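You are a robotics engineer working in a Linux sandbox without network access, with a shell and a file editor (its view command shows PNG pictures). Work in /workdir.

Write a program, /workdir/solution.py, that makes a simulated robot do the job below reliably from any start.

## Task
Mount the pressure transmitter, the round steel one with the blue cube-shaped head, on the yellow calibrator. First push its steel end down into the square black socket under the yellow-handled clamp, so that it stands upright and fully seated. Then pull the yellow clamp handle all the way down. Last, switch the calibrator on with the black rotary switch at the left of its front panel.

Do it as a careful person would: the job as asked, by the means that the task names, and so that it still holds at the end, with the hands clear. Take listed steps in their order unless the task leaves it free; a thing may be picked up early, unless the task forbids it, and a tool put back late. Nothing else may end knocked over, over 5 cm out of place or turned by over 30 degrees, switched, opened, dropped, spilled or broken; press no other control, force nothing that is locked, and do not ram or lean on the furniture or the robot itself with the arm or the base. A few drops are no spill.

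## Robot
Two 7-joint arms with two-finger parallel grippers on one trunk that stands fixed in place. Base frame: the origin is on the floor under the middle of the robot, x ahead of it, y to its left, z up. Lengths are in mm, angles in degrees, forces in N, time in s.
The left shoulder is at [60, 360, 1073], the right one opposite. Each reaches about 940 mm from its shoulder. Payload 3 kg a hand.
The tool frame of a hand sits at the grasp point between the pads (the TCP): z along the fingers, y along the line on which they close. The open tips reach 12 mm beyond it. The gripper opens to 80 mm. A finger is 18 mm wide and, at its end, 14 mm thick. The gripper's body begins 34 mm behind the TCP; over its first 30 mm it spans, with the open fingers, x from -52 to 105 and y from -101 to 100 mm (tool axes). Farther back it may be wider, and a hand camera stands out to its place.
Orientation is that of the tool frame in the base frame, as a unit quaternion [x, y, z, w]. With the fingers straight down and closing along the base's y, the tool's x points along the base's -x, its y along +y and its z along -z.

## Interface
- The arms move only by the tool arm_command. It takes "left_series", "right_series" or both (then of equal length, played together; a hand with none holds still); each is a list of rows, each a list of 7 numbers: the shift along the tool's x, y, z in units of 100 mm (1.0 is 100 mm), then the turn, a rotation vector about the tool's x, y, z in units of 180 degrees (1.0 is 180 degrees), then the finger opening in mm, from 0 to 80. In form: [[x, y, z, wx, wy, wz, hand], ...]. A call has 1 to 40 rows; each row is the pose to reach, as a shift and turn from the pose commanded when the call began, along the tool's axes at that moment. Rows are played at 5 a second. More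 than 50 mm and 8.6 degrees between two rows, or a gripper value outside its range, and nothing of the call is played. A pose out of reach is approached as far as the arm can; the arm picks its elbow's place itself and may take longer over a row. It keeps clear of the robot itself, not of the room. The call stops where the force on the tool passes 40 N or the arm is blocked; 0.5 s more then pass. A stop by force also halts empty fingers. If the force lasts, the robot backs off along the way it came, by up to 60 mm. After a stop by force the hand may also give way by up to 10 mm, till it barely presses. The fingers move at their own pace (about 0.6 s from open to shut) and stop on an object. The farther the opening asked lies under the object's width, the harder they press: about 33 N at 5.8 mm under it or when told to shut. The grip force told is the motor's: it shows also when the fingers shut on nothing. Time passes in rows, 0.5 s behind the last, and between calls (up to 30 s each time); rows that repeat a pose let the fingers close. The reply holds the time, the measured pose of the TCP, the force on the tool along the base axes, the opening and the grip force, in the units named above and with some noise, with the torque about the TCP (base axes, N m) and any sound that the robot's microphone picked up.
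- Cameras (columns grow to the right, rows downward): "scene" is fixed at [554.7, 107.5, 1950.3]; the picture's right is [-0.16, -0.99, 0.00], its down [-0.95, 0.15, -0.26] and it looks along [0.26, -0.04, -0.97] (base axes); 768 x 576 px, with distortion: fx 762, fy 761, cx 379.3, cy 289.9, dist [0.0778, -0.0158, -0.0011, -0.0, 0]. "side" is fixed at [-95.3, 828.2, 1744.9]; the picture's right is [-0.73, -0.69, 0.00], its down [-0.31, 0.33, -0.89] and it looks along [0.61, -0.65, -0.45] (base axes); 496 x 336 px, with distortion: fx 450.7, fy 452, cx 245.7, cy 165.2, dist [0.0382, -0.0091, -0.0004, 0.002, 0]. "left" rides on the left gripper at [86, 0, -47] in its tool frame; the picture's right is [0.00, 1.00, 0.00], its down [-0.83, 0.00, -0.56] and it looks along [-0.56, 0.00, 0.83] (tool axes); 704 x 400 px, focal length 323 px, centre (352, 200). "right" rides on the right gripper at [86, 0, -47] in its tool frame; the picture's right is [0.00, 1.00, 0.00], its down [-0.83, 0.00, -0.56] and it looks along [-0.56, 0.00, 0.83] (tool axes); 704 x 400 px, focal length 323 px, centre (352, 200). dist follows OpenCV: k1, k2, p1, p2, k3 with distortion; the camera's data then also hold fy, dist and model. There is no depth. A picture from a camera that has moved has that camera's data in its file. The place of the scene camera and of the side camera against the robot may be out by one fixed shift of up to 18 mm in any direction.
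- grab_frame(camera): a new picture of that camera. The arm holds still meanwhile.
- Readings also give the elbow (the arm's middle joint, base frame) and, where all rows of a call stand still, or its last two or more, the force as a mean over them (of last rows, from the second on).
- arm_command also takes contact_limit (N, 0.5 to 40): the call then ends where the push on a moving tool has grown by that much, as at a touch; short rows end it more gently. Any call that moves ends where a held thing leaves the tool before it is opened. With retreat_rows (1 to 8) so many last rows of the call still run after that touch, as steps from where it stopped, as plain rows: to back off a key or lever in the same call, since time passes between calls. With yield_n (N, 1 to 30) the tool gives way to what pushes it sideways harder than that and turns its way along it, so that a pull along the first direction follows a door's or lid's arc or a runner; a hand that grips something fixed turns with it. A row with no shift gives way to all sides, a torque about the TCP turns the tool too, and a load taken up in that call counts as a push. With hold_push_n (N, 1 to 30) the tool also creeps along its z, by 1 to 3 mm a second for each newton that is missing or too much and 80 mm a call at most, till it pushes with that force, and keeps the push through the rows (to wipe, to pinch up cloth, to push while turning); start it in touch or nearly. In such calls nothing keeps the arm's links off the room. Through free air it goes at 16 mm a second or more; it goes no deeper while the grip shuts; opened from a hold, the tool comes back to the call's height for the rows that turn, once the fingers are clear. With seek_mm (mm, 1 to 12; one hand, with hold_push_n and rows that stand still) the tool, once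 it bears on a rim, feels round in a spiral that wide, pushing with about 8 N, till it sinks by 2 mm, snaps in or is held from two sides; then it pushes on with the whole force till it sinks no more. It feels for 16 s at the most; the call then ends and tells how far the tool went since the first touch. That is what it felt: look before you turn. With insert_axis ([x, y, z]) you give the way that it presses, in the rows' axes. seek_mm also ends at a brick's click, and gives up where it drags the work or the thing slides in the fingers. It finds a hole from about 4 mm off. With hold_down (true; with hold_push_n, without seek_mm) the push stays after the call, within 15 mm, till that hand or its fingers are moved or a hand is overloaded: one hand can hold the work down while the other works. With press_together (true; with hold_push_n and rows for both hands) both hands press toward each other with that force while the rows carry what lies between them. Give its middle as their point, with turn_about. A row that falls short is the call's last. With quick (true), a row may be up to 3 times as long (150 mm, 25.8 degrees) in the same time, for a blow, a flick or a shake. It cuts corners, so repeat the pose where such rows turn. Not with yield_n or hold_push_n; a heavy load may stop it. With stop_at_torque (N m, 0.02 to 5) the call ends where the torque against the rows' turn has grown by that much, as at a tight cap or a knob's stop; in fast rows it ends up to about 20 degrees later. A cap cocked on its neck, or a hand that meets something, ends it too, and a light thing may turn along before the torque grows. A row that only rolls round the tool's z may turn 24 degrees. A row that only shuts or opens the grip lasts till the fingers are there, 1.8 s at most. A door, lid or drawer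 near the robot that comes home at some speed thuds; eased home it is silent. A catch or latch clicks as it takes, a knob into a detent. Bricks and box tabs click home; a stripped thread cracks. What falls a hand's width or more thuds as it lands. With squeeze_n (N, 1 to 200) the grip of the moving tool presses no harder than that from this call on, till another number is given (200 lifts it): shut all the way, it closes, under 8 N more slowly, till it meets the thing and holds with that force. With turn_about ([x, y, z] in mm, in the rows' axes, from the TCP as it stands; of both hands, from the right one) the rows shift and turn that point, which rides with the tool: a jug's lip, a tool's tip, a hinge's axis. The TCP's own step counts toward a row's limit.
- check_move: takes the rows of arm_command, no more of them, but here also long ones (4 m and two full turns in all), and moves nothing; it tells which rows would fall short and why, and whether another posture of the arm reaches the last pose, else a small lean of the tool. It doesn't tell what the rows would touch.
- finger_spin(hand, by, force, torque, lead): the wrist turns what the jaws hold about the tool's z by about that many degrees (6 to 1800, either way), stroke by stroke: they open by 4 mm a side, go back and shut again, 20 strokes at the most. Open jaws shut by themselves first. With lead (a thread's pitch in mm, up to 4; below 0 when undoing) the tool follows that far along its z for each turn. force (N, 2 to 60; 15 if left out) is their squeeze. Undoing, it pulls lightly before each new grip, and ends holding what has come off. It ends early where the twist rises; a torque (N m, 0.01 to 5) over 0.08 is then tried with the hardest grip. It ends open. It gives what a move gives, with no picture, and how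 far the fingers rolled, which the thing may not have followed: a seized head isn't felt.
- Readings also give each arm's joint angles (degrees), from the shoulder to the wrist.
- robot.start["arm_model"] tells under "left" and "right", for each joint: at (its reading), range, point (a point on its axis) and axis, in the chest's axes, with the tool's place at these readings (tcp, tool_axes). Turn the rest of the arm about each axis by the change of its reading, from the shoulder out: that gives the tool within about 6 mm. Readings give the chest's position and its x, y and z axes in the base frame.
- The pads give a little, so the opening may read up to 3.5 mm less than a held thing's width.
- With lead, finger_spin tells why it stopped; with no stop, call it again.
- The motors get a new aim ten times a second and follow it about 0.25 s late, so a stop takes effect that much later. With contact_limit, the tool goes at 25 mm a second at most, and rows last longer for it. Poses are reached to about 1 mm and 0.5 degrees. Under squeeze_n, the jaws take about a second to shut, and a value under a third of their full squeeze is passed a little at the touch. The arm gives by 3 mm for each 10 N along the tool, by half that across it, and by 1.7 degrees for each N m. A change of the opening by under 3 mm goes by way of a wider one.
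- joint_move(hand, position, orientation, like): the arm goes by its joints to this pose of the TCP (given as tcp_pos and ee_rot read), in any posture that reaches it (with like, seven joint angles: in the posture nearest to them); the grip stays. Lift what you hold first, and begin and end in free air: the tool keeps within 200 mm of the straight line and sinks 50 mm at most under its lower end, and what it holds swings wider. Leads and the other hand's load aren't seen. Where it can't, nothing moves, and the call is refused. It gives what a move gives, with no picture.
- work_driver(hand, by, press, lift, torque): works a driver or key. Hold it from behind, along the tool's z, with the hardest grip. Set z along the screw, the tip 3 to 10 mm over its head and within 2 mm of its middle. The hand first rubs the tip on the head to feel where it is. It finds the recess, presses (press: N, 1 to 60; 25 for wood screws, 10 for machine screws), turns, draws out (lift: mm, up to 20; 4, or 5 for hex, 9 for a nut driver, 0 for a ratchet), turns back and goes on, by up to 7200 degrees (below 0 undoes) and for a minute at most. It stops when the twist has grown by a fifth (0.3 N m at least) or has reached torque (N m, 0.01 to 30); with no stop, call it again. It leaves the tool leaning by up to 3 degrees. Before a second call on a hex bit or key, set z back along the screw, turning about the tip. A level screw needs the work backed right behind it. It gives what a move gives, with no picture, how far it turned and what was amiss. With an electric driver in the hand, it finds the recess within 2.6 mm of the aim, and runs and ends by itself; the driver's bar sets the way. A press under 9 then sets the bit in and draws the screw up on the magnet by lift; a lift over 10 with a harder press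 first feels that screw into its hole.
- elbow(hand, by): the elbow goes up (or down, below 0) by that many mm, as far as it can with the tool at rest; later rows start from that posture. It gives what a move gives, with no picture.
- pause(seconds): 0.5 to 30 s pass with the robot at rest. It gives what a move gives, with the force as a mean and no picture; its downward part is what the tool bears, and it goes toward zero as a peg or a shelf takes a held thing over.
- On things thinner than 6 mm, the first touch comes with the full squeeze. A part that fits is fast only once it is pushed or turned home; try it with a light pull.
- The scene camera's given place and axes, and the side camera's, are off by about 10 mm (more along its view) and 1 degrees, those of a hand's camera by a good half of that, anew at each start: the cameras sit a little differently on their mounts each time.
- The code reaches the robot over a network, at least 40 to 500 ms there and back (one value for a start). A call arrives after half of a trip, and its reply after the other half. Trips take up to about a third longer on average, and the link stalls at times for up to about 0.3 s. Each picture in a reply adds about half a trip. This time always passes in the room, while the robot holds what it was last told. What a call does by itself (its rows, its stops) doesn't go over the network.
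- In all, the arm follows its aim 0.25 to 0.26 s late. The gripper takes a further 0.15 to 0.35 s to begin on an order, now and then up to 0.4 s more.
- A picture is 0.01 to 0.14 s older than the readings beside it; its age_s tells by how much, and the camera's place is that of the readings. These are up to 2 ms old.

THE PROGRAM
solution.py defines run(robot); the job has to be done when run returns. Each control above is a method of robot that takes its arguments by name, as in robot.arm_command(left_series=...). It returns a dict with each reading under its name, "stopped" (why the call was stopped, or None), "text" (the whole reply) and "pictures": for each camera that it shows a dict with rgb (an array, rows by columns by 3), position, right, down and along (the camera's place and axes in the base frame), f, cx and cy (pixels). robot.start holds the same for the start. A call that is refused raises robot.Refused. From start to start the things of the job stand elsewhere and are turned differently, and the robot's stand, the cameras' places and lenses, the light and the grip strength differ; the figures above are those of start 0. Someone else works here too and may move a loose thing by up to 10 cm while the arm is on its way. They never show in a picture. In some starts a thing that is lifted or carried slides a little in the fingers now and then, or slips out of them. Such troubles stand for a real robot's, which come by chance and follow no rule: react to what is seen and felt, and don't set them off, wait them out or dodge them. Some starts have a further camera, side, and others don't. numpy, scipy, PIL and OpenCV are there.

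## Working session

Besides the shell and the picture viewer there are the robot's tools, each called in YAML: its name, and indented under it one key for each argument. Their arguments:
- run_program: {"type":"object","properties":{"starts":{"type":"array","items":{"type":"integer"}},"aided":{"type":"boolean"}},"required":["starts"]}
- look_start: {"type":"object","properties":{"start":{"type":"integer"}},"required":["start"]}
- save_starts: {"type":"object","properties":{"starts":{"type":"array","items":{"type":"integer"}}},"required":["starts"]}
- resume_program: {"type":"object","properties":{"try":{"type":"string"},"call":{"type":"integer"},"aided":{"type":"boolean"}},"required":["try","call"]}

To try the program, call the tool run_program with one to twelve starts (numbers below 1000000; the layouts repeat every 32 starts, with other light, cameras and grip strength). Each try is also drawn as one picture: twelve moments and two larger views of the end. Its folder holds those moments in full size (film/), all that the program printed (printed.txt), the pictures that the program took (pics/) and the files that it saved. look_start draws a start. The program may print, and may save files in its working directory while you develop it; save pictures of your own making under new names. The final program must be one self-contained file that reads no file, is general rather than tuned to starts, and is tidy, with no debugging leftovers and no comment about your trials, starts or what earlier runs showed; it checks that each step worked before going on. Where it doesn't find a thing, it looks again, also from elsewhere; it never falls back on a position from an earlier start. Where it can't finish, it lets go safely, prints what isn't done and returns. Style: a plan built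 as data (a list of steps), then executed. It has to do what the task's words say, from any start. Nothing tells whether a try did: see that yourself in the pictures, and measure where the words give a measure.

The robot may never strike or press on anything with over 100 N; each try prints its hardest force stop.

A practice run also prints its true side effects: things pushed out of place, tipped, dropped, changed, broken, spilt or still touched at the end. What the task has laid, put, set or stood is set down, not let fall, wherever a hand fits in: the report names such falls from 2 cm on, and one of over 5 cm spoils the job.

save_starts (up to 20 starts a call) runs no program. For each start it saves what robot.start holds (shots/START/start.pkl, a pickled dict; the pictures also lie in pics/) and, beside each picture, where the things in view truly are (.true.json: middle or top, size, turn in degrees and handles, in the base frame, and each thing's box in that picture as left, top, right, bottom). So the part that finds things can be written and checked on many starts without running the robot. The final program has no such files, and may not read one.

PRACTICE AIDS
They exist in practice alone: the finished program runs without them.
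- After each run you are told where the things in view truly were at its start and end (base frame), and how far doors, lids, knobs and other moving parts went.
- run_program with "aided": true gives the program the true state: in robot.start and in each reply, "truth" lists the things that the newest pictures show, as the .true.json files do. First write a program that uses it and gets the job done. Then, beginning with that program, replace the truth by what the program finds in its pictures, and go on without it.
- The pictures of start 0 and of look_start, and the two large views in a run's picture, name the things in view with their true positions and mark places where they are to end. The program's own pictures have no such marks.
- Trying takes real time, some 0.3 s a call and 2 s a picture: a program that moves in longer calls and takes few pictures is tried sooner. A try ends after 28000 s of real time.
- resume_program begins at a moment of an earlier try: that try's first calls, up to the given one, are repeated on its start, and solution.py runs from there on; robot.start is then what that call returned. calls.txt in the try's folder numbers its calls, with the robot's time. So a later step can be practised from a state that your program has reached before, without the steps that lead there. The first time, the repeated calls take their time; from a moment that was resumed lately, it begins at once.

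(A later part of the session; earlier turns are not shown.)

```bash
cd /workdir && ls && wc -l src/*.py main.py && cat inject.json && cat src/a_geometry.py
```

```text
__pycache__
ba.py
bench.py
brief.py
build.py
cl_search.py
coll.py
core.py
dev.py
devrun.py
grid.py
inject.json
lib.py
main.py
mont.py
ortho.py
pics
plantest.py
reach.py
runs
shots
show.py
solution.py
src
start0
sw_search.py
tab.py
work
xarm.py
   293 src/a_geometry.py
   433 src/b_motion.py
   251 src/c_sight.py
   346 src/d_eyes.py
   342 src/e_job.py
  1665 main.py
  3330 total
{"drop":[15,110],"steps":2}
"""Mount the pressure transmitter on the yellow calibrator, clamp it and switch the calibrator on.

Lengths are in mm and angles in degrees. Poses are 4x4 matrices, in the rig frame unless named
otherwise: its origin lies on the bench under the middle of the socket, x points into the bench
(toward the calibrator), y to the left and z up.
"""
import contextlib
import itertools
from collections import namedtuple

import cv2
import numpy as np
from scipy import ndimage
from scipy.spatial import ConvexHull
from scipy.spatial.transform import Rotation


class Trouble(Exception):
    """A step did not work out."""


# ---------------------------------------------------------------- geometry

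X, Y, Z = np.eye(3)


def unit(v):
    return v / np.linalg.norm(v, axis=-1, keepdims=True)


def turn(axis, degrees):
    return Rotation.from_rotvec(np.radians(degrees) * np.asarray(axis)).as_matrix()


def pose(rotation=np.eye(3), position=(0, 0, 0)):
    frame = np.eye(4)
    frame[:3, :3], frame[:3, 3] = rotation, position
    return frame


def shifted(frame, shift):
    return pose(frame[:3, :3], frame[:3, 3] + shift)


def backed(tool, distance):
    """The tool pose drawn back along its fingers."""
    return shifted(tool, -distance * tool[:3, 2])


def place(frame, points):
    """Points of a frame, or of each frame of a stack, in the parent frame."""
    moved = np.asarray(points, float) @ np.swapaxes(frame[..., :3, :3], -1, -2)
    return moved + (frame[:, None, :3, 3] if frame.ndim == 3 else frame[:3, 3])


def attitude(heading, pitch, roll=0):
    """Tool orientation: the fingers lean by pitch from straight down toward the heading."""
    return turn(Z, heading) @ turn(Y, -pitch) @ np.diag([-1.0, 1.0, -1.0]) @ turn(Z, roll)


def apart(a, b):
    """Distance and angle between two poses."""
    angle = Rotation.from_matrix(a[:3, :3].T @ b[:3, :3]).magnitude()
    return np.linalg.norm(a[:3, 3] - b[:3, 3]), np.degrees(angle)


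def tilt(frame):
    return np.degrees(np.arccos(np.clip(frame[2, 2], -1, 1)))


def heading_of(frame):
    return np.degrees(np.arctan2(frame[1, 0], frame[0, 0]))


def polyline(corners, mm=25, degrees=8):
    """Closely spaced poses along straight legs through the given ones."""
    poses = [corners[0]]
    for a, b in zip(corners, corners[1:]):
        twist = Rotation.from_matrix(a[:3, :3].T @ b[:3, :3]).as_rotvec()
        shift = b[:3, 3] - a[:3, 3]
        count = max(np.linalg.norm(shift) / mm, np.degrees(np.linalg.norm(twist)) / degrees, 1)
        parts = np.linspace(0, 1, int(np.ceil(count)) + 1)[1:]
        turns = Rotation.from_rotvec(parts[:, None] * twist).as_matrix()
        poses += [pose(a[:3, :3] @ r, a[:3, 3] + t * shift) for r, t in zip(turns, parts)]
    return np.array(poses)


def lattice(*axes):
    return np.stack(np.meshgrid(*axes, indexing="ij"), -1).reshape(-1, len(axes)).astype(float)


def shell(low, high, radius, step):
    """Spheres (x, y, z, radius) that line the inside of a box."""
    low, high = np.add(low, radius), np.subtract(high, radius)
    grid = lattice(*[np.linspace(a, b, int(np.ceil((b - a) / step)) + 1) for a, b in zip(low, high)])
    grid = grid[(np.isclose(grid, low) | np.isclose(grid, high)).any(1)]
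    return np.c_[grid, np.full(len(grid), radius)]


def box_gaps(points, boxes):
    """Distance from each point to the nearest box (low corner, high corner); below 0 inside."""
    points = np.asarray(points, np.float32)
    gaps = np.full(points.shape[:-1], 1e3, np.float32)
    columns = [np.ascontiguousarray(points[..., k]) for k in range(3)]
    for low, high in np.asarray(boxes, np.float32):
        x, y, z = [np.maximum(a - c, c - b) for c, a, b in zip(columns, low, high)]
        outside = np.sqrt(np.maximum(x, 0) ** 2 + np.maximum(y, 0) ** 2 + np.maximum(z, 0) ** 2)
        gaps = np.minimum(gaps, outside + np.minimum(np.maximum(np.maximum(x, y), z), 0))
    return gaps


def padded(box, margin):
    return np.subtract(box[0], margin), np.add(box[1], margin)


def bounds(frame, box):
    """The upright box around a box of another frame."""
    corners = place(frame, lattice(*zip(*box)))
    return corners.min(0), corners.max(0)


def clearance(frames, spheres, boxes):
    """For each frame, the least gap between the spheres that it carries and the boxes."""
    return (box_gaps(place(np.asarray(frames), spheres[:, :3]), boxes) - spheres[:, 3]).min(-1)


# ---------------------------------------------------------------- the workplace

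BENCH_HEIGHT = 850
BENCH = ((-225, -460, -850), (450, 2000, 0))
PLATE = ((-50, -49, 0), (97, 49, 12))
SOCKET = ((-32, -28, 12), (32, 28, 32))
CASE = ((140, -109, 0), (325, 109, 150))
POSTS = [((57, 15, 12), (83, 26, 166)), ((57, -26, 12), (83, -15, 166))]
FIXTURES = [
    PLATE, SOCKET, CASE, *POSTS,
    ((59, -37, 125), (81, 37, 164)),          # bolts of the clamp
    ((135, 104, 0), (165, 116, 156)),         # corner guards
    ((135, -116, 0), (165, -104, 156)),
    ((222, -75, 0), (240, 75, 194)),          # carrying handle
    ((114, -83, 35), (140, -53, 65)),         # pressure dial
    ((118, 8, 22), (140, 40, 36)),            # plugs
    ((133, 195, 0), (335, 443, 139)),         # the next instrument, its button and its clamp
    ((122, 222, 22), (140, 258, 58)),
    ((-42, 215, 0), (108, 415, 12)),
    ((-20, 255, 0), (70, 405, 30)),
    ((25, 255, 0), (75, 330, 60)),
    ((62, 303, 0), (105, 377, 120)),
    ((20, 326, 100), (108, 354, 325)),
    ((-40, 495, 0), (140, 640, 32)),          # the instrument beyond it
    ((30, 520, 0), (125, 640, 370)),
    ((20, 660, 0), (340, 950, 230)),
    ((60, -390, 0), (240, -203, 115)),        # logger station
    ((-35, -330, 0), (70, -225, 42)),
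]
LEADS = ((30, -65, 0), (140, 50, 45))
ROOM = [
    BENCH,
    ((-270, -1200, -850), (500, -445, 1500)),  # cabinet
    ((380, -900, 0), (700, 2000, 1500)),       # back wall
    ((185, -450, 650), (450, 2000, 1500)),     # shelf
]
WORK_AREA = ((-235, -440), (200, 520))
LOGGER = ((-12, -22, 0), (12, 22, 80))        # a loose data logger as blue as the transmitter's head

SEAT, RIM = PLATE[1][2], SOCKET[1][2]
PIVOT = np.array([70.0, 0, 153])
LEVER_SWING = 85
HANDLE, HANDLE_AXIS, HANDLE_RADIUS = np.array([76.0, 0, 334]), unit(np.array([0.17, 0, 1])), 11
LEVER = [((53, -12, 140), (81, 12, 253)), ((13, -10, 205), (92, 10, 232)), ((58, -6, 250), (76, 6, 294))]
HANDLE_BOX = ((58, -12, 290), (96, 12, 373))
SWITCH, SWITCH_FACE = np.array([140.0, 75, 45]), 115

# The transmitter's own frame has its origin under the foot, z along it and x toward the gland.
HEAD_WIDTH, HEAD_BOTTOM, BODY_RADIUS, CENTRE = 30, 66, 20, np.array([0, 0, 48.0])
TRANSMITTER = np.array([[0, 0, 20, 20], [0, 0, 48, 17], [0, 0, 80, 22]]
                       + [[17 * np.cos(a), 17 * np.sin(a), 4, 4] for a in np.arange(8) * np.pi / 4])


def lowest(frames):
    """The height of the transmitter's lowest point in a pose, or in each of a stack."""
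    return (place(frames, TRANSMITTER[:, :3])[..., 2] - TRANSMITTER[:, 3]).min(-1)


def lever_at(degrees):
    """How the clamp's lever is displaced when it is pulled down by so much."""
    rotation = turn(Y, -degrees)
    return pose(rotation, PIVOT - rotation @ PIVOT)


# ---------------------------------------------------------------- the robot's shape

CAMERA = pose(np.array([[0, 1, 0], [-0.8273, 0, -0.5617], [-0.5617, 0, 0.8273]]).T, (86, 0, -47))
PALM = np.vstack([
    shell((-20, -101, -108), (20, 101, -35), 7, 16),
    shell((-52, -18, -82), (-28, 18, -46), 3, 15),
    [[x, y, z, 8] for x, z in ((90, -57), (98, -69), (86, -76), (78, -66)) for y in (-7, 7)],
    [[30 + 12 * k, 0, -95 + 5 * k, 6] for k in range(5)],
    [[0, 0, -95, 33], [0, 0, -135, 48], [0, 0, -170, 46], [0, 0, -210, 48], [0, 0, -250, 48],
     [-48, -48, -128, 20], [-30, -65, -128, 18], [-65, -30, -128, 18], [0, 60, -120, 12], [0, 88, -112, 12]],
])
TRUNK = np.array([[-170, 0, z, 60] for z in range(750, 1500, 80)] + [[-130, 0, 1550, 120]]
                 + [[60, y, z, 95] for y in (-360, 360) for z in (800, 900)], float)


def finger(opening, side):
    y = opening / 2
    return np.vstack([shell((-9, y, -9), (9, y + 14, 12), 2, 10),
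                      shell((-10, y + 8, -22), (10, y + 19, -9), 2, 12),
                      shell((-10.5, y + 8, -35), (10.5, y + 24, -22), 2, 12)]) * [1, side, 1, 1]


def hand(opening, slimmer=0):
    return np.vstack([PALM, *(finger(opening, side) - (0, 0, 0, slimmer) for side in (1, -1))])


class Chain:
    """Kinematics of one arm in the base frame, for many postures at once."""

    LINK_RADII = np.array([70] * 6 + [75, 65, 60, 55, 55, 55, 58, 45, 40])
    STRAIGHT_ELBOW = 27

    def __init__(self, start, side):
        model = start["arm_model"][side]
        axes, origin = np.array(start["chest axes"]).T, np.array(start["chest position"])
        self.zero = np.array(model["at"])
        self.low, self.high = np.array(model["range"], float).T
        self.points = np.array(model["point"]) @ axes.T + origin
        self.axes = unit(np.array(model["axis"]) @ axes.T)
        self.skews = np.array([np.cross(np.eye(3), axis) for axis in self.axes])
        self.tool = pose(Rotation.from_matrix(axes @ np.array(model["tool_axes"]).T).as_matrix(),
                         axes @ model["tcp"] + origin)
        self.shoulder = self.points[1]

    def forward(self, joints):
        """Tool poses, and a point on and the direction of each joint's axis."""
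        angles = np.radians(joints - self.zero)[..., None, None]
        turns = np.eye(3) + np.sin(angles) * self.skews + (1 - np.cos(angles)) * (self.skews @ self.skews)
        frames = np.tile(np.eye(4), (len(joints), 1, 1))
        points, axes = np.zeros((2, len(joints), 7, 3))
        for k in range(7):
            points[:, k] = frames[:, :3, :3] @ self.points[k] + frames[:, :3, 3]
            axes[:, k] = frames[:, :3, :3] @ self.axes[k]
            frames[:, :3, :3] = frames[:, :3, :3] @ turns[:, k]
            frames[:, :3, 3] = points[:, k] - frames[:, :3, :3] @ self.points[k]
        return frames @ self.tool, points, axes

    def solve(self, goals, joints, rounds, ease=0):
        """Damped least squares toward the goals; ease draws the joints away from their limits."""
        middle, half = (self.low + self.high) / 2, (self.high - self.low) / 2
        for left in range(rounds, -1, -1):
            tools, points, axes = self.forward(joints)
            twist = Rotation.from_matrix(goals[:, :3, :3] @ tools[:, :3, :3].transpose(0, 2, 1)).as_rotvec()
            error = np.c_[goals[:, :3, 3] - tools[:, :3, 3], 300 * twist]
            if not left:
                return joints, np.linalg.norm(error, axis=1) < 1.5
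            columns = np.concatenate([np.cross(axes, tools[:, None, :3, 3] - points), 300 * axes], 2)
            jacobian = columns.transpose(0, 2, 1)
            inverse = columns @ np.linalg.inv(jacobian @ columns + 40 * np.eye(6))
            step = np.degrees((inverse @ error[..., None])[..., 0])
            if ease and left > 5:
                spread = (joints - middle) / half
                pull = -ease * (4 * spread ** 3 + spread * [0.3, 0, 1.5, 0, 0.3, 0, 0.3])
                step += pull - (inverse @ (jacobian @ pull[..., None]))[..., 0]
            step *= 20 / np.maximum(np.abs(step).max(1, keepdims=True), 20)
            joints = np.clip(joints + step, self.low + 1, self.high - 1)

    def postures(self, goals):
        """Postures that reach the goals, and the index of the goal that each one reaches."""
        wrists = lattice((0, -80, 80), (-150, -45, 60))
        index = np.repeat(np.arange(len(goals)), len(wrists))
        way = goals[index, :3, 3] - self.shoulder
        seeds = np.tile([0.0, 25, 0, 85, 0, 60, 0], (len(index), 1))
        seeds[:, 0] = np.degrees(np.arctan2(way[:, 1], way[:, 0])) * self.axes[0, 2]
        seeds[:, [4, 6]] = np.tile(wrists, (len(goals), 1))
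        joints, reached = self.solve(goals[index], seeds, 40, ease=6)
        joints, index = joints[reached], index[reached]
        distinct = np.unique(np.c_[index, np.round(joints / 20)], axis=0, return_index=True)[1]
        return joints[distinct], index[distinct]

    def slack(self, joints):
        """Degrees left to the nearest joint limit or to the fully stretched arm."""
        to_limit = np.minimum(joints - self.low, self.high - joints).min(-1)
        return np.minimum(to_limit, 0.7 * (joints[..., 3] - self.STRAIGHT_ELBOW))

    def links(self, joints):
        """Centres of the spheres that stand for the upper arm and the forearm."""
        _, points, axes = self.forward(joints)
        shoulder, upper, elbow, wrist = (points[:, k] for k in (0, 2, 3, 4))
        parts = np.linspace(0, 1, 6)[:, None, None]
        bulge = wrist + 70 * axes[:, 5] + np.array([0, 0.25, 0.45])[:, None, None] * (elbow - wrist)
        centres = [shoulder + parts * (upper - shoulder), elbow + parts * (wrist - elbow), bulge]
        return np.concatenate(centres).transpose(1, 0, 2)
```

```bash
cd /workdir && cat src/b_motion.py
```

```text
# ---------------------------------------------------------------- moving the arms

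Stroke = namedtuple("Stroke", "cost poses gap detail")     # a path of the tool and its least clearance
Choice = namedtuple("Choice", "score arm joints stroke")   # who plays it, from which posture

LEAST_GAP, LEAST_SLACK = 6, 6
JOINT_STEP = np.array([30, 30, 40, 35, 50, 50, 70])
HAND_BULK = np.array([[0, 0, -60, 115], [0, 0, -170, 55], [0, 0, -250, 50]], float)


class Cell:
    """The robot and what is known of the things around it."""

    def __init__(self, robot):
        self.robot, self.reading = robot, robot.start
        self.rig = None
        self.lever_angle = 0
        self.transmitter = self.logger = None
        self.clutter = []
        self.arms = [Arm(self, side) for side in ("left", "right")]

    def to_rig(self, frames):
        return np.linalg.inv(self.rig) @ frames

    def obstacles(self, lever=True, transmitter=True, clutter=True):
        boxes = ROOM + FIXTURES + (self.clutter if clutter else [])
        if lever:
            boxes += [bounds(lever_at(self.lever_angle), box) for box in [*LEVER, HANDLE_BOX]]
        if self.logger is not None:
            boxes += [bounds(self.logger, padded(LOGGER, 3))]
        if transmitter and self.transmitter is not None:
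            centres = place(self.transmitter, TRANSMITTER[:3, :3])
            boxes += [padded((centre, centre), radius) for centre, radius in zip(centres, TRANSMITTER[:3, 3])]
        return boxes


class Arm:
    def __init__(self, cell, side):
        self.cell, self.side = cell, side
        self.chain = Chain(cell.robot.start, side)
        self.aim = self.reported()      # the pose last commanded, base frame
        self.offset = np.zeros(3)       # where the tool is by its camera, less where it reads
        self.opening = 80
        self.load = None                # the transmitter's pose in the tool frame while it is held
        self.sounds = ""

    def read(self, name):
        return np.array(self.cell.reading[f"{self.side}_{name}"], float)

    def reported(self):
        return pose(Rotation.from_quat(self.read("ee_rot")).as_matrix(), self.read("tcp_pos"))

    def tool(self):
        return self.cell.to_rig(shifted(self.reported(), self.offset))

    def force(self):
        return self.read("ft_force") @ self.cell.rig[:3, :3]

    def width(self):
        return float(self.read("gripper_width"))

    def holds(self):
        return self.load is not None and self.width() > HEAD_WIDTH - 6

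    def lowered_to(self, level):
        """The tool pose, straight down from here, at which the load reaches down to this level."""
        return shifted(self.tool(), (level - lowest(self.tool() @ self.load)) * Z)

    # -- planning

    def bulk(self, joints):
        """Centres and radii of spheres around the arm and its hand, base frame."""
        around_hand = place(self.chain.forward(joints)[0], HAND_BULK[:, :3])
        return (np.concatenate([self.chain.links(joints), around_hand], 1),
                np.r_[Chain.LINK_RADII, HAND_BULK[:, 3]])

    def present_bulk(self):
        centres, radii = self.bulk(self.read("joint angles")[None])
        return centres[0], radii

    def link_gaps(self, joints, boxes):
        """Clearance of the links from the boxes, and of the whole arm from the rest of the robot."""
        other = next(arm for arm in self.cell.arms if arm is not self)
        centres, radii = self.bulk(joints)
        links = len(Chain.LINK_RADII)
        gaps = box_gaps(place(np.linalg.inv(self.cell.rig), centres[:, :links]), boxes) - radii[:links]
        theirs, their_radii = other.present_bulk()
        theirs, their_radii = np.r_[theirs, TRUNK[:, :3]], np.r_[their_radii, TRUNK[:, 3]]
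        between = np.linalg.norm(centres[:, 3:, None] - theirs, axis=-1) - radii[3:, None] - their_radii
        folded = np.linalg.norm(centres[:, links:, None] - centres[:, None, :6], axis=-1)
        folded -= radii[links:, None] + radii[:6]
        return np.min([gaps.min(1), between.min((1, 2)), folded.min((1, 2))], 0)

    def reaches(self, poses):
        """Which of the poses the arm reaches with something to spare."""
        if not len(poses):
            return np.zeros(0, bool)
        joints, index = self.chain.postures(self.cell.rig @ np.array(poses))
        return np.isin(np.arange(len(poses)), index[self.chain.slack(joints) > LEAST_SLACK])

    def best(self, strokes, boxes, from_here=False):
        """The stroke and the first posture with the most to spare all along the way, or None."""
        strokes = [stroke for stroke in strokes if stroke.gap >= LEAST_GAP]
        if not strokes:
            return None
        length = max(len(stroke.poses) for stroke in strokes)
        paths = self.cell.rig @ np.array([s.poses[np.minimum(np.arange(length), len(s.poses) - 1)] for s in strokes])
        here = np.tile(self.read("joint angles"), (len(paths), 1)), np.arange(len(paths))
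        first, index = here if from_here else self.chain.postures(paths[:, 0])
        joints, slack, room = first, np.full(len(index), 20.0), np.full(len(index), 40.0)
        for k in range(length):
            if not len(index):
                return None
            joints, reached = self.chain.solve(paths[index, k], joints, 4)
            slack = np.minimum(slack, self.chain.slack(joints))
            room = np.minimum(room, self.link_gaps(joints, boxes))
            good = reached & (slack > LEAST_SLACK) & (room > LEAST_GAP)
            first, index, joints, slack, room = (a[good] for a in (first, index, joints, slack, room))
        if not len(index):
            return None
        merit = np.array([min(stroke.gap, 20) - stroke.cost for stroke in strokes])
        distance = np.abs(first - self.read("joint angles")).sum(1)
        score = merit[index] + 0.6 * slack + 0.3 * room - 0.006 * distance
        k = np.argmax(score)
        return Choice(score[k], self, first[k], strokes[index[k]])

    def route(self, goal):
        """Postures that lead to the goal through free air, or None."""
        boxes, shape = self.cell.obstacles(), hand(self.opening)

        def steps(corners, size):
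            counts = [int(np.ceil(np.max(np.abs(b - a) / size))) + 1 for a, b in zip(corners, corners[1:])]
            return np.vstack([np.linspace(a, b, n)[1:] for a, b, n in zip(corners, corners[1:], counts)])

        def gap(joints):
            tools = self.cell.to_rig(self.chain.forward(joints)[0])
            return min(clearance(tools, shape, boxes).min(), self.link_gaps(joints, boxes).min() + 25)

        now = self.read("joint angles")
        ends = np.array([now, goal])
        wanted = min(gap(ends) - 4, 40)
        random = np.random.default_rng(0)
        lifted = self.chain.forward(ends)[0]
        detours = []
        for lift in ((-40, 0, 40), (-90, 0, 60), (-60, 0, 160), (-170, 0, 120), (-150, 0, 300)):
            raised = np.array([shifted(tool, self.cell.rig[:3, :3] @ lift) for tool in lifted])
            a, b = self.chain.solve(raised, ends, 20)[0]
            detours += [[a], [b], [(a + b) / 2], [a, b]]
            detours += [[a, np.clip((a + b) / 2 + noise, self.chain.low + 10, self.chain.high - 10), b]
                        for noise in random.normal(0, 25, (8, 7))]
        best, widest = None, min(gap(now[None]) - 2, LEAST_GAP)
        for vias in [[]] + sorted(detours, key=len):
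            found = gap(steps([now, *vias, goal], JOINT_STEP / 10))
            if found > widest:
                best, widest = steps([now, *vias, goal], JOINT_STEP), found
                if found >= wanted:
                    break
        return best

    # -- acting

    def note(self, reply):
        self.cell.reading = reply
        self.sounds += "".join(line for line in reply["text"].splitlines() if line.startswith("heard"))
        if reply["stopped"] or "out of reach" in reply["text"]:
            self.aim = self.reported()
            return False
        return True

    def travel(self, goal, target=None):
        """Take the empty hand to a posture, and with a target exactly to that pose."""
        if np.abs(goal - self.read("joint angles")).max() < 2:
            return
        postures = self.route(goal)
        if postures is None:
            raise Trouble(f"the {self.side} arm has no free way")
        tools = self.chain.forward(postures)[0]
        if target is not None:
            tools[-1] = self.cell.rig @ target
        for k, (posture, tool) in enumerate(zip(postures, tools), 1):
            try:
                reply = self.cell.robot.joint_move(
                    hand=self.side, position=tool[:3, 3].tolist(), like=posture.tolist(),
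                    orientation=Rotation.from_matrix(tool[:3, :3]).as_quat().tolist())
            except self.cell.robot.Refused as refusal:
                if k == len(postures):
                    raise Trouble(f"the {self.side} arm cannot get there: {refusal}")
                continue
            self.aim = tool
            if not self.note(reply):
                raise Trouble(f"the {self.side} arm was stopped on its way")

    def begin(self, choice, opening):
        """Go to where the chosen stroke starts."""
        self.travel(choice.joints, choice.stroke.poses[0])
        self.grip(opening)

    def send(self, aims, **options):
        """Play base frame poses as rows; False if that ended early."""
        for first in range(0, len(aims), 40):
            part = np.array(aims[first:first + 40])
            moves = np.linalg.inv(self.aim) @ part
            rows = np.c_[moves[:, :3, 3] / 100, Rotation.from_matrix(moves[:, :3, :3]).as_rotvec() / np.pi,
                         np.full(len(part), self.opening)]
            try:
                reply = self.cell.robot.arm_command(**{f"{self.side}_series": rows.tolist()}, **options)
            except self.cell.robot.Refused as refusal:
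                raise Trouble(f"the {self.side} arm refused a move: {refusal}")
            self.aim = part[-1]
            if not self.note(reply):
                return False
        return True

    def go(self, *poses, mm=25, dwell=1, **options):
        """Move the tool along straight legs through the poses; False if it ended early."""
        aims = polyline([self.aim] + [shifted(self.cell.rig @ p, -self.offset) for p in poses], mm)
        return self.send([*aims[1:], *[aims[-1]] * dwell], **options)

    def move(self, *poses, **options):
        if not self.go(*poses, **options):
            raise Trouble(f"the {self.side} hand was stopped: {self.cell.reading['stopped'] or 'out of reach'}")

    def settle(self, target, within=0.9):
        """Take out what a move has left over, in free air."""
        for _ in range(4):
            distance, angle = apart(self.tool(), target)
            if distance < within and angle < 0.6 * within:
                break
            self.aim = self.reported()
            self.move(target, mm=5, dwell=2)

    def grip(self, opening):
        if opening != self.opening:
            self.opening = opening
            self.send([self.aim] * 4)

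    def retreat(self):
        """Draw the open hand out from among the things by the freest straight way."""
        now, boxes, shape = self.tool(), self.cell.obstacles(), hand(self.opening)
        ways = unit(lattice((0, 1), (0, 1), (0, 1))[1:] @ [-X, Z, -now[:3, 2]])
        paths = [[shifted(now, distance * way) for distance in range(0, 131, 10)] for way in ways]
        gaps = np.minimum([clearance(path, shape, boxes) for path in paths], 40)
        if gaps[0, 0] < 40 or now[2, 3] < 200:
            self.go(paths[np.argmax(gaps.mean(1) + 3 * gaps.min(1) + 5 * ways[:, 2])][-1], contact_limit=10)


# ---------------------------------------------------------------- the strokes of the job

Transfer = namedtuple("Transfer", "grip goal carry")

APPROACH, GRASP_OPENING, HOVER = 75, 60, RIM + 15
GRASPING_HAND = hand(GRASP_OPENING, slimmer=3)
PITCHES = (-30, -15, 0, 15, 25, 35, 42, 48, 55, 62)
FACES, TWISTS = range(0, 360, 90), (0, -15, 15)
# Grasps in the transmitter's frame: twist against the face, face, pitch, height, distance short of the axis
UPRIGHT_GRASPS = lattice(TWISTS, FACES, PITCHES, (84, 88), (0,))
FALLEN_GRASPS = lattice(TWISTS, FACES, (-110, -90, -75, -60, -45, 42, 48, 55, 62, 75, 90), (82,), (4, 8, 12))
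BODY_GRASPS = lattice((0,), range(0, 360, 15), (-110, -90, -70, 70, 90, 110), (44,), (4,))
SEATS = [(0, pose(turn(Z, yaw), SEAT * Z)) for yaw in range(0, 360, 15)]
CAGE_OPENING, HANDLE_OPENING = 28, 64
SWITCH_OVERLAP = 12
SWITCH_ATTITUDES = [(1, -48, 75, -75), (-1, -58, 67, 104), (-1, -32, 79, 107), (-1, -6, 72, 48),
                    (-1, -6, 60, 52), (1, 1, 54, -128), (1, -11, 77, -137)]


def look_strokes(target, heading, elevation, distance, boxes):
    """Poses from which the hand's camera sees the target, the nearer to the wish the cheaper."""
    strokes = []
    for swing, dip, far in lattice((0, -15, 15, -30, 30, -50, 50), (0, -15, 12), (1, 1.2, 1.5)):
        tool = pose(attitude(heading + swing, 56 - elevation - dip))
        camera = tool @ CAMERA
        tool = shifted(tool, target - camera[:3, 3] - far * distance * camera[:3, 2])
        cost = 0.15 * abs(swing) + 0.2 * abs(dip) + 15 * (far - 1)
        strokes.append(Stroke(cost, tool[None], clearance([tool], hand(80), boxes)[0] - 25, None))
    return strokes


def grip_on(face, pitch, height, short):
    """The tool's pose in the frame of the transmitter that it holds."""
    return backed(pose(attitude(face, pitch), height * Z), short)


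def grip_cost(face, pitch, height, short):
    """Best is a full grip on the head's plain faces, with the hand leaning as it has to at the socket."""
    if height < HEAD_BOTTOM:
        return 18
    return min(0.15 * abs(pitch - 40), 12) + 6 * (face % 180 != 0) + 0.9 * abs(height - 84) + 0.6 * short


def usable(arm, tools, boxes):
    """Which tool poses are in reach and free to be approached."""
    tools = np.array(tools)
    _, first, back = np.unique(tools.round(2) + 0.0, axis=0, return_index=True, return_inverse=True)
    free = np.ones(len(first), bool)
    for distance in np.linspace(0, APPROACH, 4):
        free[free] = clearance(tools[first][free] @ pose(position=-distance * Z), GRASPING_HAND, boxes) >= LEAST_GAP
    free[free] = arm.reaches(tools[first][free])
    return free[back.ravel()]


def grasps(arm, boxes):
    """(cost, tool pose, grip) for taking the transmitter; shutting fingers turn its head square to themselves."""
    if arm.load is not None:
        return [(0, arm.tool(), np.linalg.inv(arm.load))]
    source = arm.cell.transmitter
    options = [BODY_GRASPS] + [UPRIGHT_GRASPS] * bool(tilt(source) < 60) + [FALLEN_GRASPS] * bool(tilt(source) > 30)
    found = [(grip_cost(*grip) + 0.23 * abs(twist), source @ pose(turn(Z, twist)) @ grip_on(*grip), grip_on(*grip))
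             for twist, *grip in np.concatenate(options)]
    good = itertools.compress(found, usable(arm, [tool for _, tool, _ in found], boxes))
    return sorted(good, key=lambda grasp: grasp[0])[:60]


def hovering(tool, load=np.eye(4)):
    """The tool pose, straight above this one, at which the load clears the socket."""
    return shifted(tool, max(HOVER - lowest(tool @ load), 0) * Z)


def carry_routes(start, end):
    """Ways for the tool from over the grasp to over the goal: the low and short ones first."""
    yield 0, [start, end]
    for extra, rise in ((1, 0), (3, 60)):
        height = max(start[2, 3], end[2, 3]) + rise
        raised = shifted(start, (height - start[2, 3]) * Z)
        yield extra, [raised, shifted(end, (height - end[2, 3]) * Z), end]
        for front in (-75, -125):
            before = shifted(end, (front - end[0, 3], 0, 0))
            entry = [shifted(before, (height - end[2, 3]) * Z), before, end]
            yield extra, [raised, *entry]
            if raised[0, 3] > front:
                yield extra, [raised, shifted(raised, (front - raised[0, 3], 0, 0)), *entry]


def transfer_strokes(arm, starts, goals, boxes):
    """Ways for the arm to bring the transmitter from one of the grasps to one of the (cost, pose) goals."""
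    pairs = [(cost + extra, start, grip, goal) for cost, start, grip in starts for extra, goal in goals]
    if not pairs:
        return []
    ends = [goal @ grip for _, _, grip, goal in pairs]
    costs = [pair[0] + 0.015 * apart(pair[1], end)[1] + 3 * abs(end[0, 1]) for pair, end in zip(pairs, ends)]
    cheapest = np.argsort(costs)[:1500]
    approach = APPROACH if arm.load is None else 0
    strokes = []
    for k in cheapest[usable(arm, [ends[k] for k in cheapest], boxes)][:70]:
        (_, start, grip, goal), cost, end = pairs[k], costs[k], ends[k]
        load = np.linalg.inv(grip)
        spheres = np.c_[place(load, TRANSMITTER[:, :3]), TRANSMITTER[:, 3]]
        in_and_out = np.r_[polyline([backed(start, approach), start]), polyline([end, backed(end, APPROACH)])]
        limit = min(clearance(in_and_out, GRASPING_HAND, boxes).min(), 17)
        found = []
        for extra, carry in carry_routes(hovering(start, load), hovering(end, load)):
            gap = min(limit, clearance(polyline([start, *carry]), hand(2 * BODY_RADIUS, slimmer=3), boxes).min(),
                      clearance(polyline(carry, 12), spheres, boxes).min() + 3)
            found.append((gap - extra, gap, extra, carry))
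            if gap >= limit:
                break
        _, gap, extra, carry = max(found, key=lambda entry: entry[0])
        poses = polyline([backed(start, approach), start, *carry, end, backed(end, APPROACH)], 40, 15)
        strokes.append(Stroke(cost + extra, poses, gap, Transfer(grip, goal, carry)))
    return strokes


def free_spots(boxes):
    """Places on the bench in front of the socket, the freest first."""
    spots = lattice((-105, -150), range(-100, 201, 50), (0,))
    room = box_gaps(spots + 30 * Z, [box for box in boxes if box is not BENCH])
    return spots[np.argsort(-np.minimum(room, 75) + 0.05 * np.abs(spots[:, 1] - 60))[:5]]


def stopovers(arms, boxes, lean, rolls):
    """(cost, pose) for standing or laying the transmitter down; cheap if an arm can go on from there to the socket."""
    height = BODY_RADIUS if lean else CENTRE[2]
    rests = np.array([pose(turn(Z, yaw) @ turn(Y, lean), spot + height * Z) @ pose(position=-CENTRE)
                      for spot in free_spots(boxes) for yaw in range(0, 360, 30)])
    rests = rests[clearance(rests, TRANSMITTER, [box for box in boxes if box is not BENCH]) > 15]
    costs = np.full(len(rests), 20.0)
    for arm, pitch in itertools.product(arms, PITCHES):
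        grip = (0, pitch, 84, 8 if lean else 0)
        if len(rests) and usable(arm, [seat @ grip_on(*grip) for _, seat in SEATS], boxes).any():
            good = usable(arm, rests @ grip_on(*grip), boxes)
            costs[good] = np.minimum(costs[good], grip_cost(*grip))
    return [(8 + cost, rest @ pose(turn(Z, roll))) for cost, rest in zip(costs, rests) for roll in rolls]


def cage(grasp, degrees):
    """The tool pose around the clamp's handle when that is pulled down by so much."""
    first, last, sign = grasp
    lever = lever_at(degrees)
    along = unit(first + (last - first) * min(degrees / LEVER_SWING, 1))
    across = sign * unit(np.cross(along, lever[:3, :3] @ HANDLE_AXIS))
    return pose(np.c_[np.cross(across, along), across, along], place(lever, HANDLE - 5 * HANDLE_AXIS))


def clamp_strokes(start, boxes):
    """Ways to take the handle loosely between the fingers, from the side, and to lead it down."""
    angles = np.linspace(start, LEVER_SWING + 4, 10)
    levers = np.array([lever_at(angle) for angle in angles])
    shape = hand(HANDLE_OPENING)
    strokes = []
    for heading, pitch, swing, end_pitch, sign in lattice((-75, -60, -45, 45, 60, 75), (60, 75, 88), (0, 15),
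                                                          (45, 60, 75), (1, -1)):
        grasp = (attitude(heading, pitch)[:, 2], attitude(heading + swing * np.sign(heading), end_pitch)[:, 2], sign)
        arc = np.array([cage(grasp, angle) for angle in angles])
        squareness = np.abs((arc[:, :3, 1] * levers[:, :3, 0]).sum(1)).min()
        if squareness > 0.6:
            poses = np.array([backed(arc[0], 90), backed(arc[0], 45), *arc, backed(arc[-1], 45), backed(arc[-1], 90)])
            gap = min(clearance(poses, shape, boxes).min(), clearance(np.linalg.inv(levers) @ arc, PALM, LEVER).min())
            strokes.append(Stroke(8 * (1 - squareness), poses, gap, grasp))
    return strokes


def switch_strokes(boxes):
    """Ways to push the upper end of the switch's bar to the right with one fingertip."""
    strokes = []
    shape = hand(80)
    for rank, (side, *angles) in enumerate(SWITCH_ATTITUDES):
        rotation = attitude(*angles)
        tip = lattice(range(-9, 10), side * np.arange(40, 55), range(-9, 13)) @ rotation.T
        depth = SWITCH_FACE + SWITCH_OVERLAP - tip[:, 0].max()
        tip = tip[tip[:, 0] + depth >= SWITCH_FACE + 2]
        corner = tip[np.argmin(tip @ [0, 0.82, 0.57])]
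        origin = pose(rotation, (depth, *(SWITCH - corner)[1:]))
        beside = 15 + corner[1] - tip[:, 1].min()
        push = [shifted(origin, (0, y, z)) for y, z in ((beside, 4), (8, 4.5), (2, 6), (-6, 6))]
        out = shifted(push[2], -(SWITCH_OVERLAP + 8) * X)
        fingertip = (shape[:, 2] > -12) & (side * shape[:, 1] > 0)
        for extra, way in enumerate((rotation[:, 2], unit(rotation[:, 2] + X), X)):
            entry = [shifted(push[0], -distance * way) for distance in (90, 30)]
            poses = polyline([*entry, *push, push[2], out, entry[0]], 15)
            gap = clearance(poses, shape[~fingertip], boxes).min()
            strokes.append(Stroke(0.5 * rank + extra, poses, gap, (entry, push, out)))
    return strokes
```

```bash
cd /workdir && cat src/c_sight.py
```

```text
# ---------------------------------------------------------------- how things look

Body = namedtuple("Body", "frame solids")              # solids and their pose in a camera's frame
Marks = namedtuple("Marks", "points pixels normals colours blur")
Fit = namedtuple("Fit", "state cover share count")     # share: how much of the outline was found

BLACK, YELLOW, BLUE, STEEL, HIDING = range(5)


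class Solid:
    """The convex hull of some corners, padded by a radius."""

    def __init__(self, corners, radius, colour):
        self.corners, self.radius, self.colour = np.array(corners, float), radius, colour
        outer = (self.corners[:, None] + radius * lattice(*[(-1, 1)] * 3)).reshape(-1, 3)
        self.planes = np.unique(ConvexHull(outer).equations.round(4), axis=0)


def block(low, high, radius=0, colour=HIDING):
    return Solid(lattice(*zip(*padded((low, high), -radius))), radius, colour)


def prism(a, b, radius, sides, colour, first=0):
    """A prism about the line from a to b, which runs along x or along z."""
    ring = [turn(unit(np.subtract(b, a)), first + 360 * k / sides) @ Y * radius for k in range(sides)]
    return Solid(np.r_[np.add(a, ring), np.add(b, ring)], 0, colour)


def mirrored(*solids, spread=0):
    return [Solid((solid.corners + spread / 2 * Y) * [1, side, 1], solid.radius, solid.colour)
            for solid in solids for side in (1, -1)]


RIG_SOLIDS = [
    block((-32.1, -28.3, 12.9), (-25, 28.3, 32), 1.1, BLACK),            # walls of the socket
    block((25, -28.3, 12.9), (32.1, 28.3, 32), 1.1, BLACK),
    *mirrored(block((-32.1, 21, 12.9), (32.1, 28.3, 32), 1.1, BLACK),
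              block((136.3, 105.4, 1.6), (164, 115, 155.4), 4.5, BLACK),  # corner guards
              block((296, 105.4, 1.6), (322, 115, 155.4), 4.5, BLACK),
              block((57, 13, 12), (83, 28, 166))),                       # posts
    block((138.4, -54.9, 91.9), (139.4, 54.9, 121.4), 0, BLACK),         # frame of the display
    Solid([(230.4, -45, 185.8), (230.4, 45, 185.8)], 5.5, BLACK),           # carrying handle
    prism((117, -68, 50.7), (139, -68, 50.7), 12.5, 12, BLACK),          # pressure dial
    prism((134, 75, 45), (139, 75, 45), 12.8, 12, BLACK),                # base of the switch
    block((143, -108.8, 11), (319, 108.8, 150.3), 4, YELLOW),            # case
    block((140, -105, 0), (143, 105, 150)),                              # front panel
    block((116, 62, 29), (130, 88, 61)),                                 # bar of the switch
    block((55, -38, 120), (85, 38, 168)),                                # bolts of the clamp
]
LEVER_SOLIDS = [Solid([(70.7, 0, 300), (80, 0, 360)], 10.2, YELLOW), *[block(*box) for box in LEVER]]
FINGER_SOLIDS = [block((-9.5, 2, -4.6), (9.6, 9.1, 9.6), 0, BLACK), block((-9.5, -0.5, -4.6), (9.6, 2, 9.6)),
                 block((-9, 9.5, -5), (9, 14.5, 9.6)), block((-10.5, 9.5, -40), (10.5, 24, -5))]
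HEAD_MIDDLE = np.array([0, 0, 81.0])
TRANSMITTER_SOLIDS = [
    block((-14.9, -14.9, 66), (14.9, 14.9, 96.3), 3.5, BLUE),
    prism((15, 0, 81), (21, 0, 81), 7, 8, HIDING),                       # cable gland
    prism((0, 0, 23), (0, 0, 55), 17.6, 16, STEEL),                      # label
    prism((0, 0, 55), (0, 0, 64), 17.4, 16, STEEL),
    prism((0, 0, 16), (0, 0, 23), 17.4, 16, STEEL),
    prism((0, 0, 0), (0, 0, 14), 21.1, 6, STEEL, 30),                    # hexagonal foot
]
TRANSMITTER_CORE = [*TRANSMITTER_SOLIDS[:2], prism((0, 0, 0), (0, 0, 64), 17.5, 8, STEEL)]
LOGGER_SOLIDS, LOGGER_HALO = [block(*LOGGER, 5, BLUE)], [block(*padded(LOGGER, 2))]


def ray_entries(body, rays):
    """How far each ray of the camera goes till it meets each solid, or inf; also for stacked frames."""
    inverse = np.linalg.inv(body.frame)
    ways = np.float32(inverse[..., :3, :3] @ rays.T)
    entries = []
    for solid in body.solids:
        rates = np.float32(solid.planes[:, :3]) @ ways + 1e-9
        crossings = np.float32(-solid.planes @ inverse[..., 3:]) / rates
        enter, leave = np.where(rates < 0, crossings, 0).max(-2), np.where(rates > 0, crossings, np.inf).min(-2)
        entries.append(np.where(enter < leave, enter, np.inf))
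    return np.array(entries)


def first_hits(rays, bodies):
    return np.min([ray_entries(body, rays).min(0) for body in bodies], 0)


def hidden(points, bodies):
    """Which points of the camera's frame lie behind one of the bodies."""
    return first_hits(unit(points), bodies) < np.linalg.norm(points, axis=1) - 3


def ramp(values, low, high):
    return np.clip((values - low) / (high - low), 0, 1)


# ---------------------------------------------------------------- pictures

class View:
    """One picture, free of distortion, and the camera's pose as it was given (base frame)."""

    def __init__(self, camera, picture, opening=None, arms=()):
        self.camera = camera
        self.fingers = None if opening is None else mirrored(*FINGER_SOLIDS, spread=opening)
        self.arms = [Solid([centre], 0.85 * radius, HIDING) for bulk in arms for centre, radius in zip(*bulk)]
        self.given = pose(np.array([picture[axis] for axis in ("right", "down", "along")]).T, picture["position"])
        self.focal = np.array([picture["f"], picture.get("fy", picture["f"])])
        self.centre = np.array([picture["cx"], picture["cy"]]) - 0.5
        rgb = np.asarray(picture["rgb"], np.float32)
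        self.size = np.array(rgb.shape[1::-1])
        if picture.get("dist") is not None:
            matrix = np.c_[np.r_[np.diag(self.focal), [[0, 0]]], [*self.centre, 1]]
            maps = cv2.initUndistortRectifyMap(matrix, np.array(picture["dist"], float), None, matrix,
                                               rgb.shape[1::-1], cv2.CV_32FC1)
            rgb = cv2.remap(rgb, *maps, cv2.INTER_LINEAR, borderMode=cv2.BORDER_REPLICATE)
        self.classify(cv2.GaussianBlur(rgb / np.percentile(rgb, 70), (0, 0), 0.6))

    def classify(self, rgb):
        """Masks of the colours, judged against the bench's pale blue, and shades that step at their edges."""
        red, green, blue = cv2.split(rgb)
        light = self.light = (red + green + blue) / 3
        coolness, blueness = (blue - red) / (blue + red + 0.1), (blue - green) / (blue + green + 0.2)
        pale = (coolness > 0.05) & (coolness < 0.24) & (green > 1.09 * red) & (light > 0.65)
        usual = [np.median(image[pale]) for image in (coolness, blueness)] if pale.mean() > 0.04 else (0.12, 0.03)
        coolness, blueness = coolness - usual[0], blueness - usual[1]
        deep_blue = ramp(blueness, 0.04, 0.08) * ramp(coolness, 0.04, 0.1)
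        self.bench = np.float32((coolness > -0.055) & (light > 0.33) & (deep_blue < 0.5))
        self.masks = np.array([ramp(rgb.max(2), 0.72, 0.5), ramp(coolness, -0.25, -0.37), deep_blue, 1 - deep_blue])
        self.shades = np.array([-light, red - blue, 2 * blue - green - red, light + 2 * (red - blue)])

    def project(self, points):
        return self.centre + self.focal * points[..., :2] / np.maximum(points[..., 2:], 1)

    def rays(self, pixels):
        return unit(np.c_[(pixels - self.centre) / self.focal, np.ones(len(pixels))])

    def shows(self, pixels, margin=0):
        return ((pixels >= margin) & (pixels <= self.size - 1 - margin)).all(-1)

    def sample(self, image, pixels):
        return ndimage.map_coordinates(image, [pixels[..., 1], pixels[..., 0]], order=1, mode="nearest")

    def spot(self, frames, points, image):
        """For each frame, the mean of an image over those of its points that are in the picture."""
        pixels = self.project(place(frames, points))
        shown = self.shows(pixels)
        return (self.sample(image, pixels) * shown).sum(-1) / np.maximum(shown.sum(-1), len(points) / 2)

    def outline(self, body, others):
        """Marks along those parts of a body's outline that nothing hides."""
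        found = [np.zeros((0, 7))]
        for owner, solid in enumerate(body.solids):
            corners = place(body.frame, solid.corners)
            if solid.colour == HIDING or corners[:, 2].min() < 15:
                continue
            hull = corners[cv2.convexHull(np.float32(self.project(corners)), returnPoints=False)[:, 0]]
            ends = np.roll(hull, -1, 0)
            counts = np.minimum(np.linalg.norm(self.project(hull) - self.project(ends), axis=1) / 5 + 0.4, 25)
            for a, b, outward, count in zip(hull, ends, unit(np.cross(ends, hull) + 1e-9), counts.astype(int)):
                points = a + (np.arange(count)[:, None] + 0.7) / (count + 0.4) * (b - a) + solid.radius * outward
                found.append(np.hstack([points, np.tile([*outward, owner], (count, 1))]))
        points, outward, owners = np.split(np.concatenate(found), [3, 6], axis=1)
        colours = np.array([solid.colour for solid in body.solids])
        own = colours[owners[:, 0].astype(int)]
        beside = points + outward * (0.3 + 1.5 * points[:, 2:] / self.focal[0])
        entries = ray_entries(body, unit(beside))
        merging = np.isfinite(entries) & (colours[:, None] == own) & (own != STEEL)
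        covered = (entries < np.linalg.norm(beside, axis=1) - 3) | merging
        covered &= np.arange(len(colours))[:, None] != owners.T
        pixels = self.project(points)
        good = self.shows(pixels, 4) & ~covered.any(0) & ~hidden(beside, others)
        return Marks(place(np.linalg.inv(body.frame), points[good]), pixels[good],
                     unit(outward[good, :2] / self.focal), own[good],
                     np.hypot(0.6, 0.4 * self.focal[0] / points[good, 2]))

    def edges(self, marks, offsets):
        """How strongly the picture shows each mark's kind of edge at these offsets along its normal."""
        strengths = np.zeros((len(marks.pixels), len(offsets)))
        for colour in set(marks.colours):
            own = marks.colours == colour
            normals = marks.normals[own, None]
            line = marks.pixels[own, None] + offsets[:, None] * normals
            step = self.sample(self.shades[colour], line - normals) - self.sample(self.shades[colour], line + normals)
            inside = self.sample(self.masks[colour], line - 2 * normals)
            strengths[own] = (np.abs(step) if colour == STEEL else np.maximum(step, 0)) * inside
        return strengths


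def nearest_edges(strengths, offsets):
    """For each row, where its best peak near the middle lies, and how far that can be trusted."""
    before, here, after = strengths[:, :-2], strengths[:, 1:-1], strengths[:, 2:]
    merit = np.where((here > before) & (here >= after), here * np.exp(-(offsets[1:-1] / 2.5) ** 2), 0)
    at = np.arange(len(merit)), merit.argmax(1)
    shift = (after - before)[at] / np.maximum(2 * (2 * here - before - after)[at], 1e-6)
    return offsets[1:-1][at[1]] + np.clip(shift, -1, 1) * (offsets[1] - offsets[0]), ramp(merit[at], 0.05, 0.2)


def best_draw(strengths, slopes, start):
    """Search a normal spread of states for the one that puts most marks on edges."""
    random = np.random.default_rng(0)
    table, middle = ramp(strengths, 0.06, 0.25), strengths.shape[1] // 2
    axes = np.linalg.svd(slopes, full_matrices=False)[2][:9]
    centre, root = axes @ start, np.eye(len(axes))
    origin, slopes = slopes @ start, slopes @ axes.T
    for _ in range(9):
        blur = max(0.4 * np.median(np.linalg.norm(slopes @ root, axis=1)), 0.7)
        smooth = ndimage.gaussian_filter1d(table, blur, axis=1, mode="constant") * (1 + blur / 2)
        draws = centre + 1.2 * random.normal(size=(1200, len(axes))) @ root.T
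        columns = np.clip(np.rint(draws @ slopes.T - origin) + middle, 0, 2 * middle).astype(int)
        scores = np.minimum(smooth, 1)[np.arange(len(table)), columns].sum(1) - 0.6 * (draws ** 2).sum(1)
        elite = draws[np.argsort(-scores)[:60]]
        centre, root = elite.mean(0), np.linalg.cholesky(np.cov(elite.T) + 1e-6 * np.eye(len(axes)))
    return centre @ axes


def fit(mean, cover, shown):
    """Correct a normally spread guess till outlines fall on the edges in the pictures.

    shown(state) lists what is to be seen, as (view, body, the other bodies).
    """
    root = np.linalg.cholesky(cover)
    draw = np.zeros(len(mean))
    for searching in (True, True, False, False, False):
        state = mean + root @ draw
        sights = [(view, view.outline(body, others)) for view, body, others in shown(state)]
        blur = np.concatenate([marks.blur for _, marks in sights])
        if len(blur) < 6:
            return Fit(mean, cover, 0, 0)

        def moved(change):
            return np.concatenate([(view.project(place(body.frame, marks.points)) - marks.pixels) * marks.normals
                                   for (view, marks), (_, body, _) in zip(sights, shown(state + change))]).sum(1)

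        slopes = np.array([moved(column / 100) for column in root.T]).T * 100
        reach = int(np.clip(3.5 * np.linalg.norm(slopes, axis=1).max(), 5, 70))
        offsets = np.arange(-reach, reach + 1) if searching else np.arange(-4, 4.1, 0.5)
        strengths = np.concatenate([view.edges(marks, offsets) for view, marks in sights])
        if searching:
            draw = best_draw(strengths, slopes, draw)
            continue
        misses, trust = nearest_edges(strengths, offsets)
        for _ in range(3):
            agreement = trust / (1 + (misses / (1.5 * blur)) ** 2) ** 2
            weighted = slopes.T * agreement / (2 * blur) ** 2
            information = np.eye(len(mean)) + weighted @ slopes
            step = np.linalg.solve(information, weighted @ misses - draw)
            draw, misses = draw + step, misses - slopes @ step
    share = np.mean((trust > 0.3) & (np.abs(misses) < 1.5 * blur))
    return Fit(mean + root @ draw, root @ np.linalg.solve(information, root.T), share, len(blur))


def nudged(frame, change):
    """The frame shifted and turned in its own axes (mm and degrees)."""
    return frame @ pose(turn(change[3:], 1), change[:3])
```

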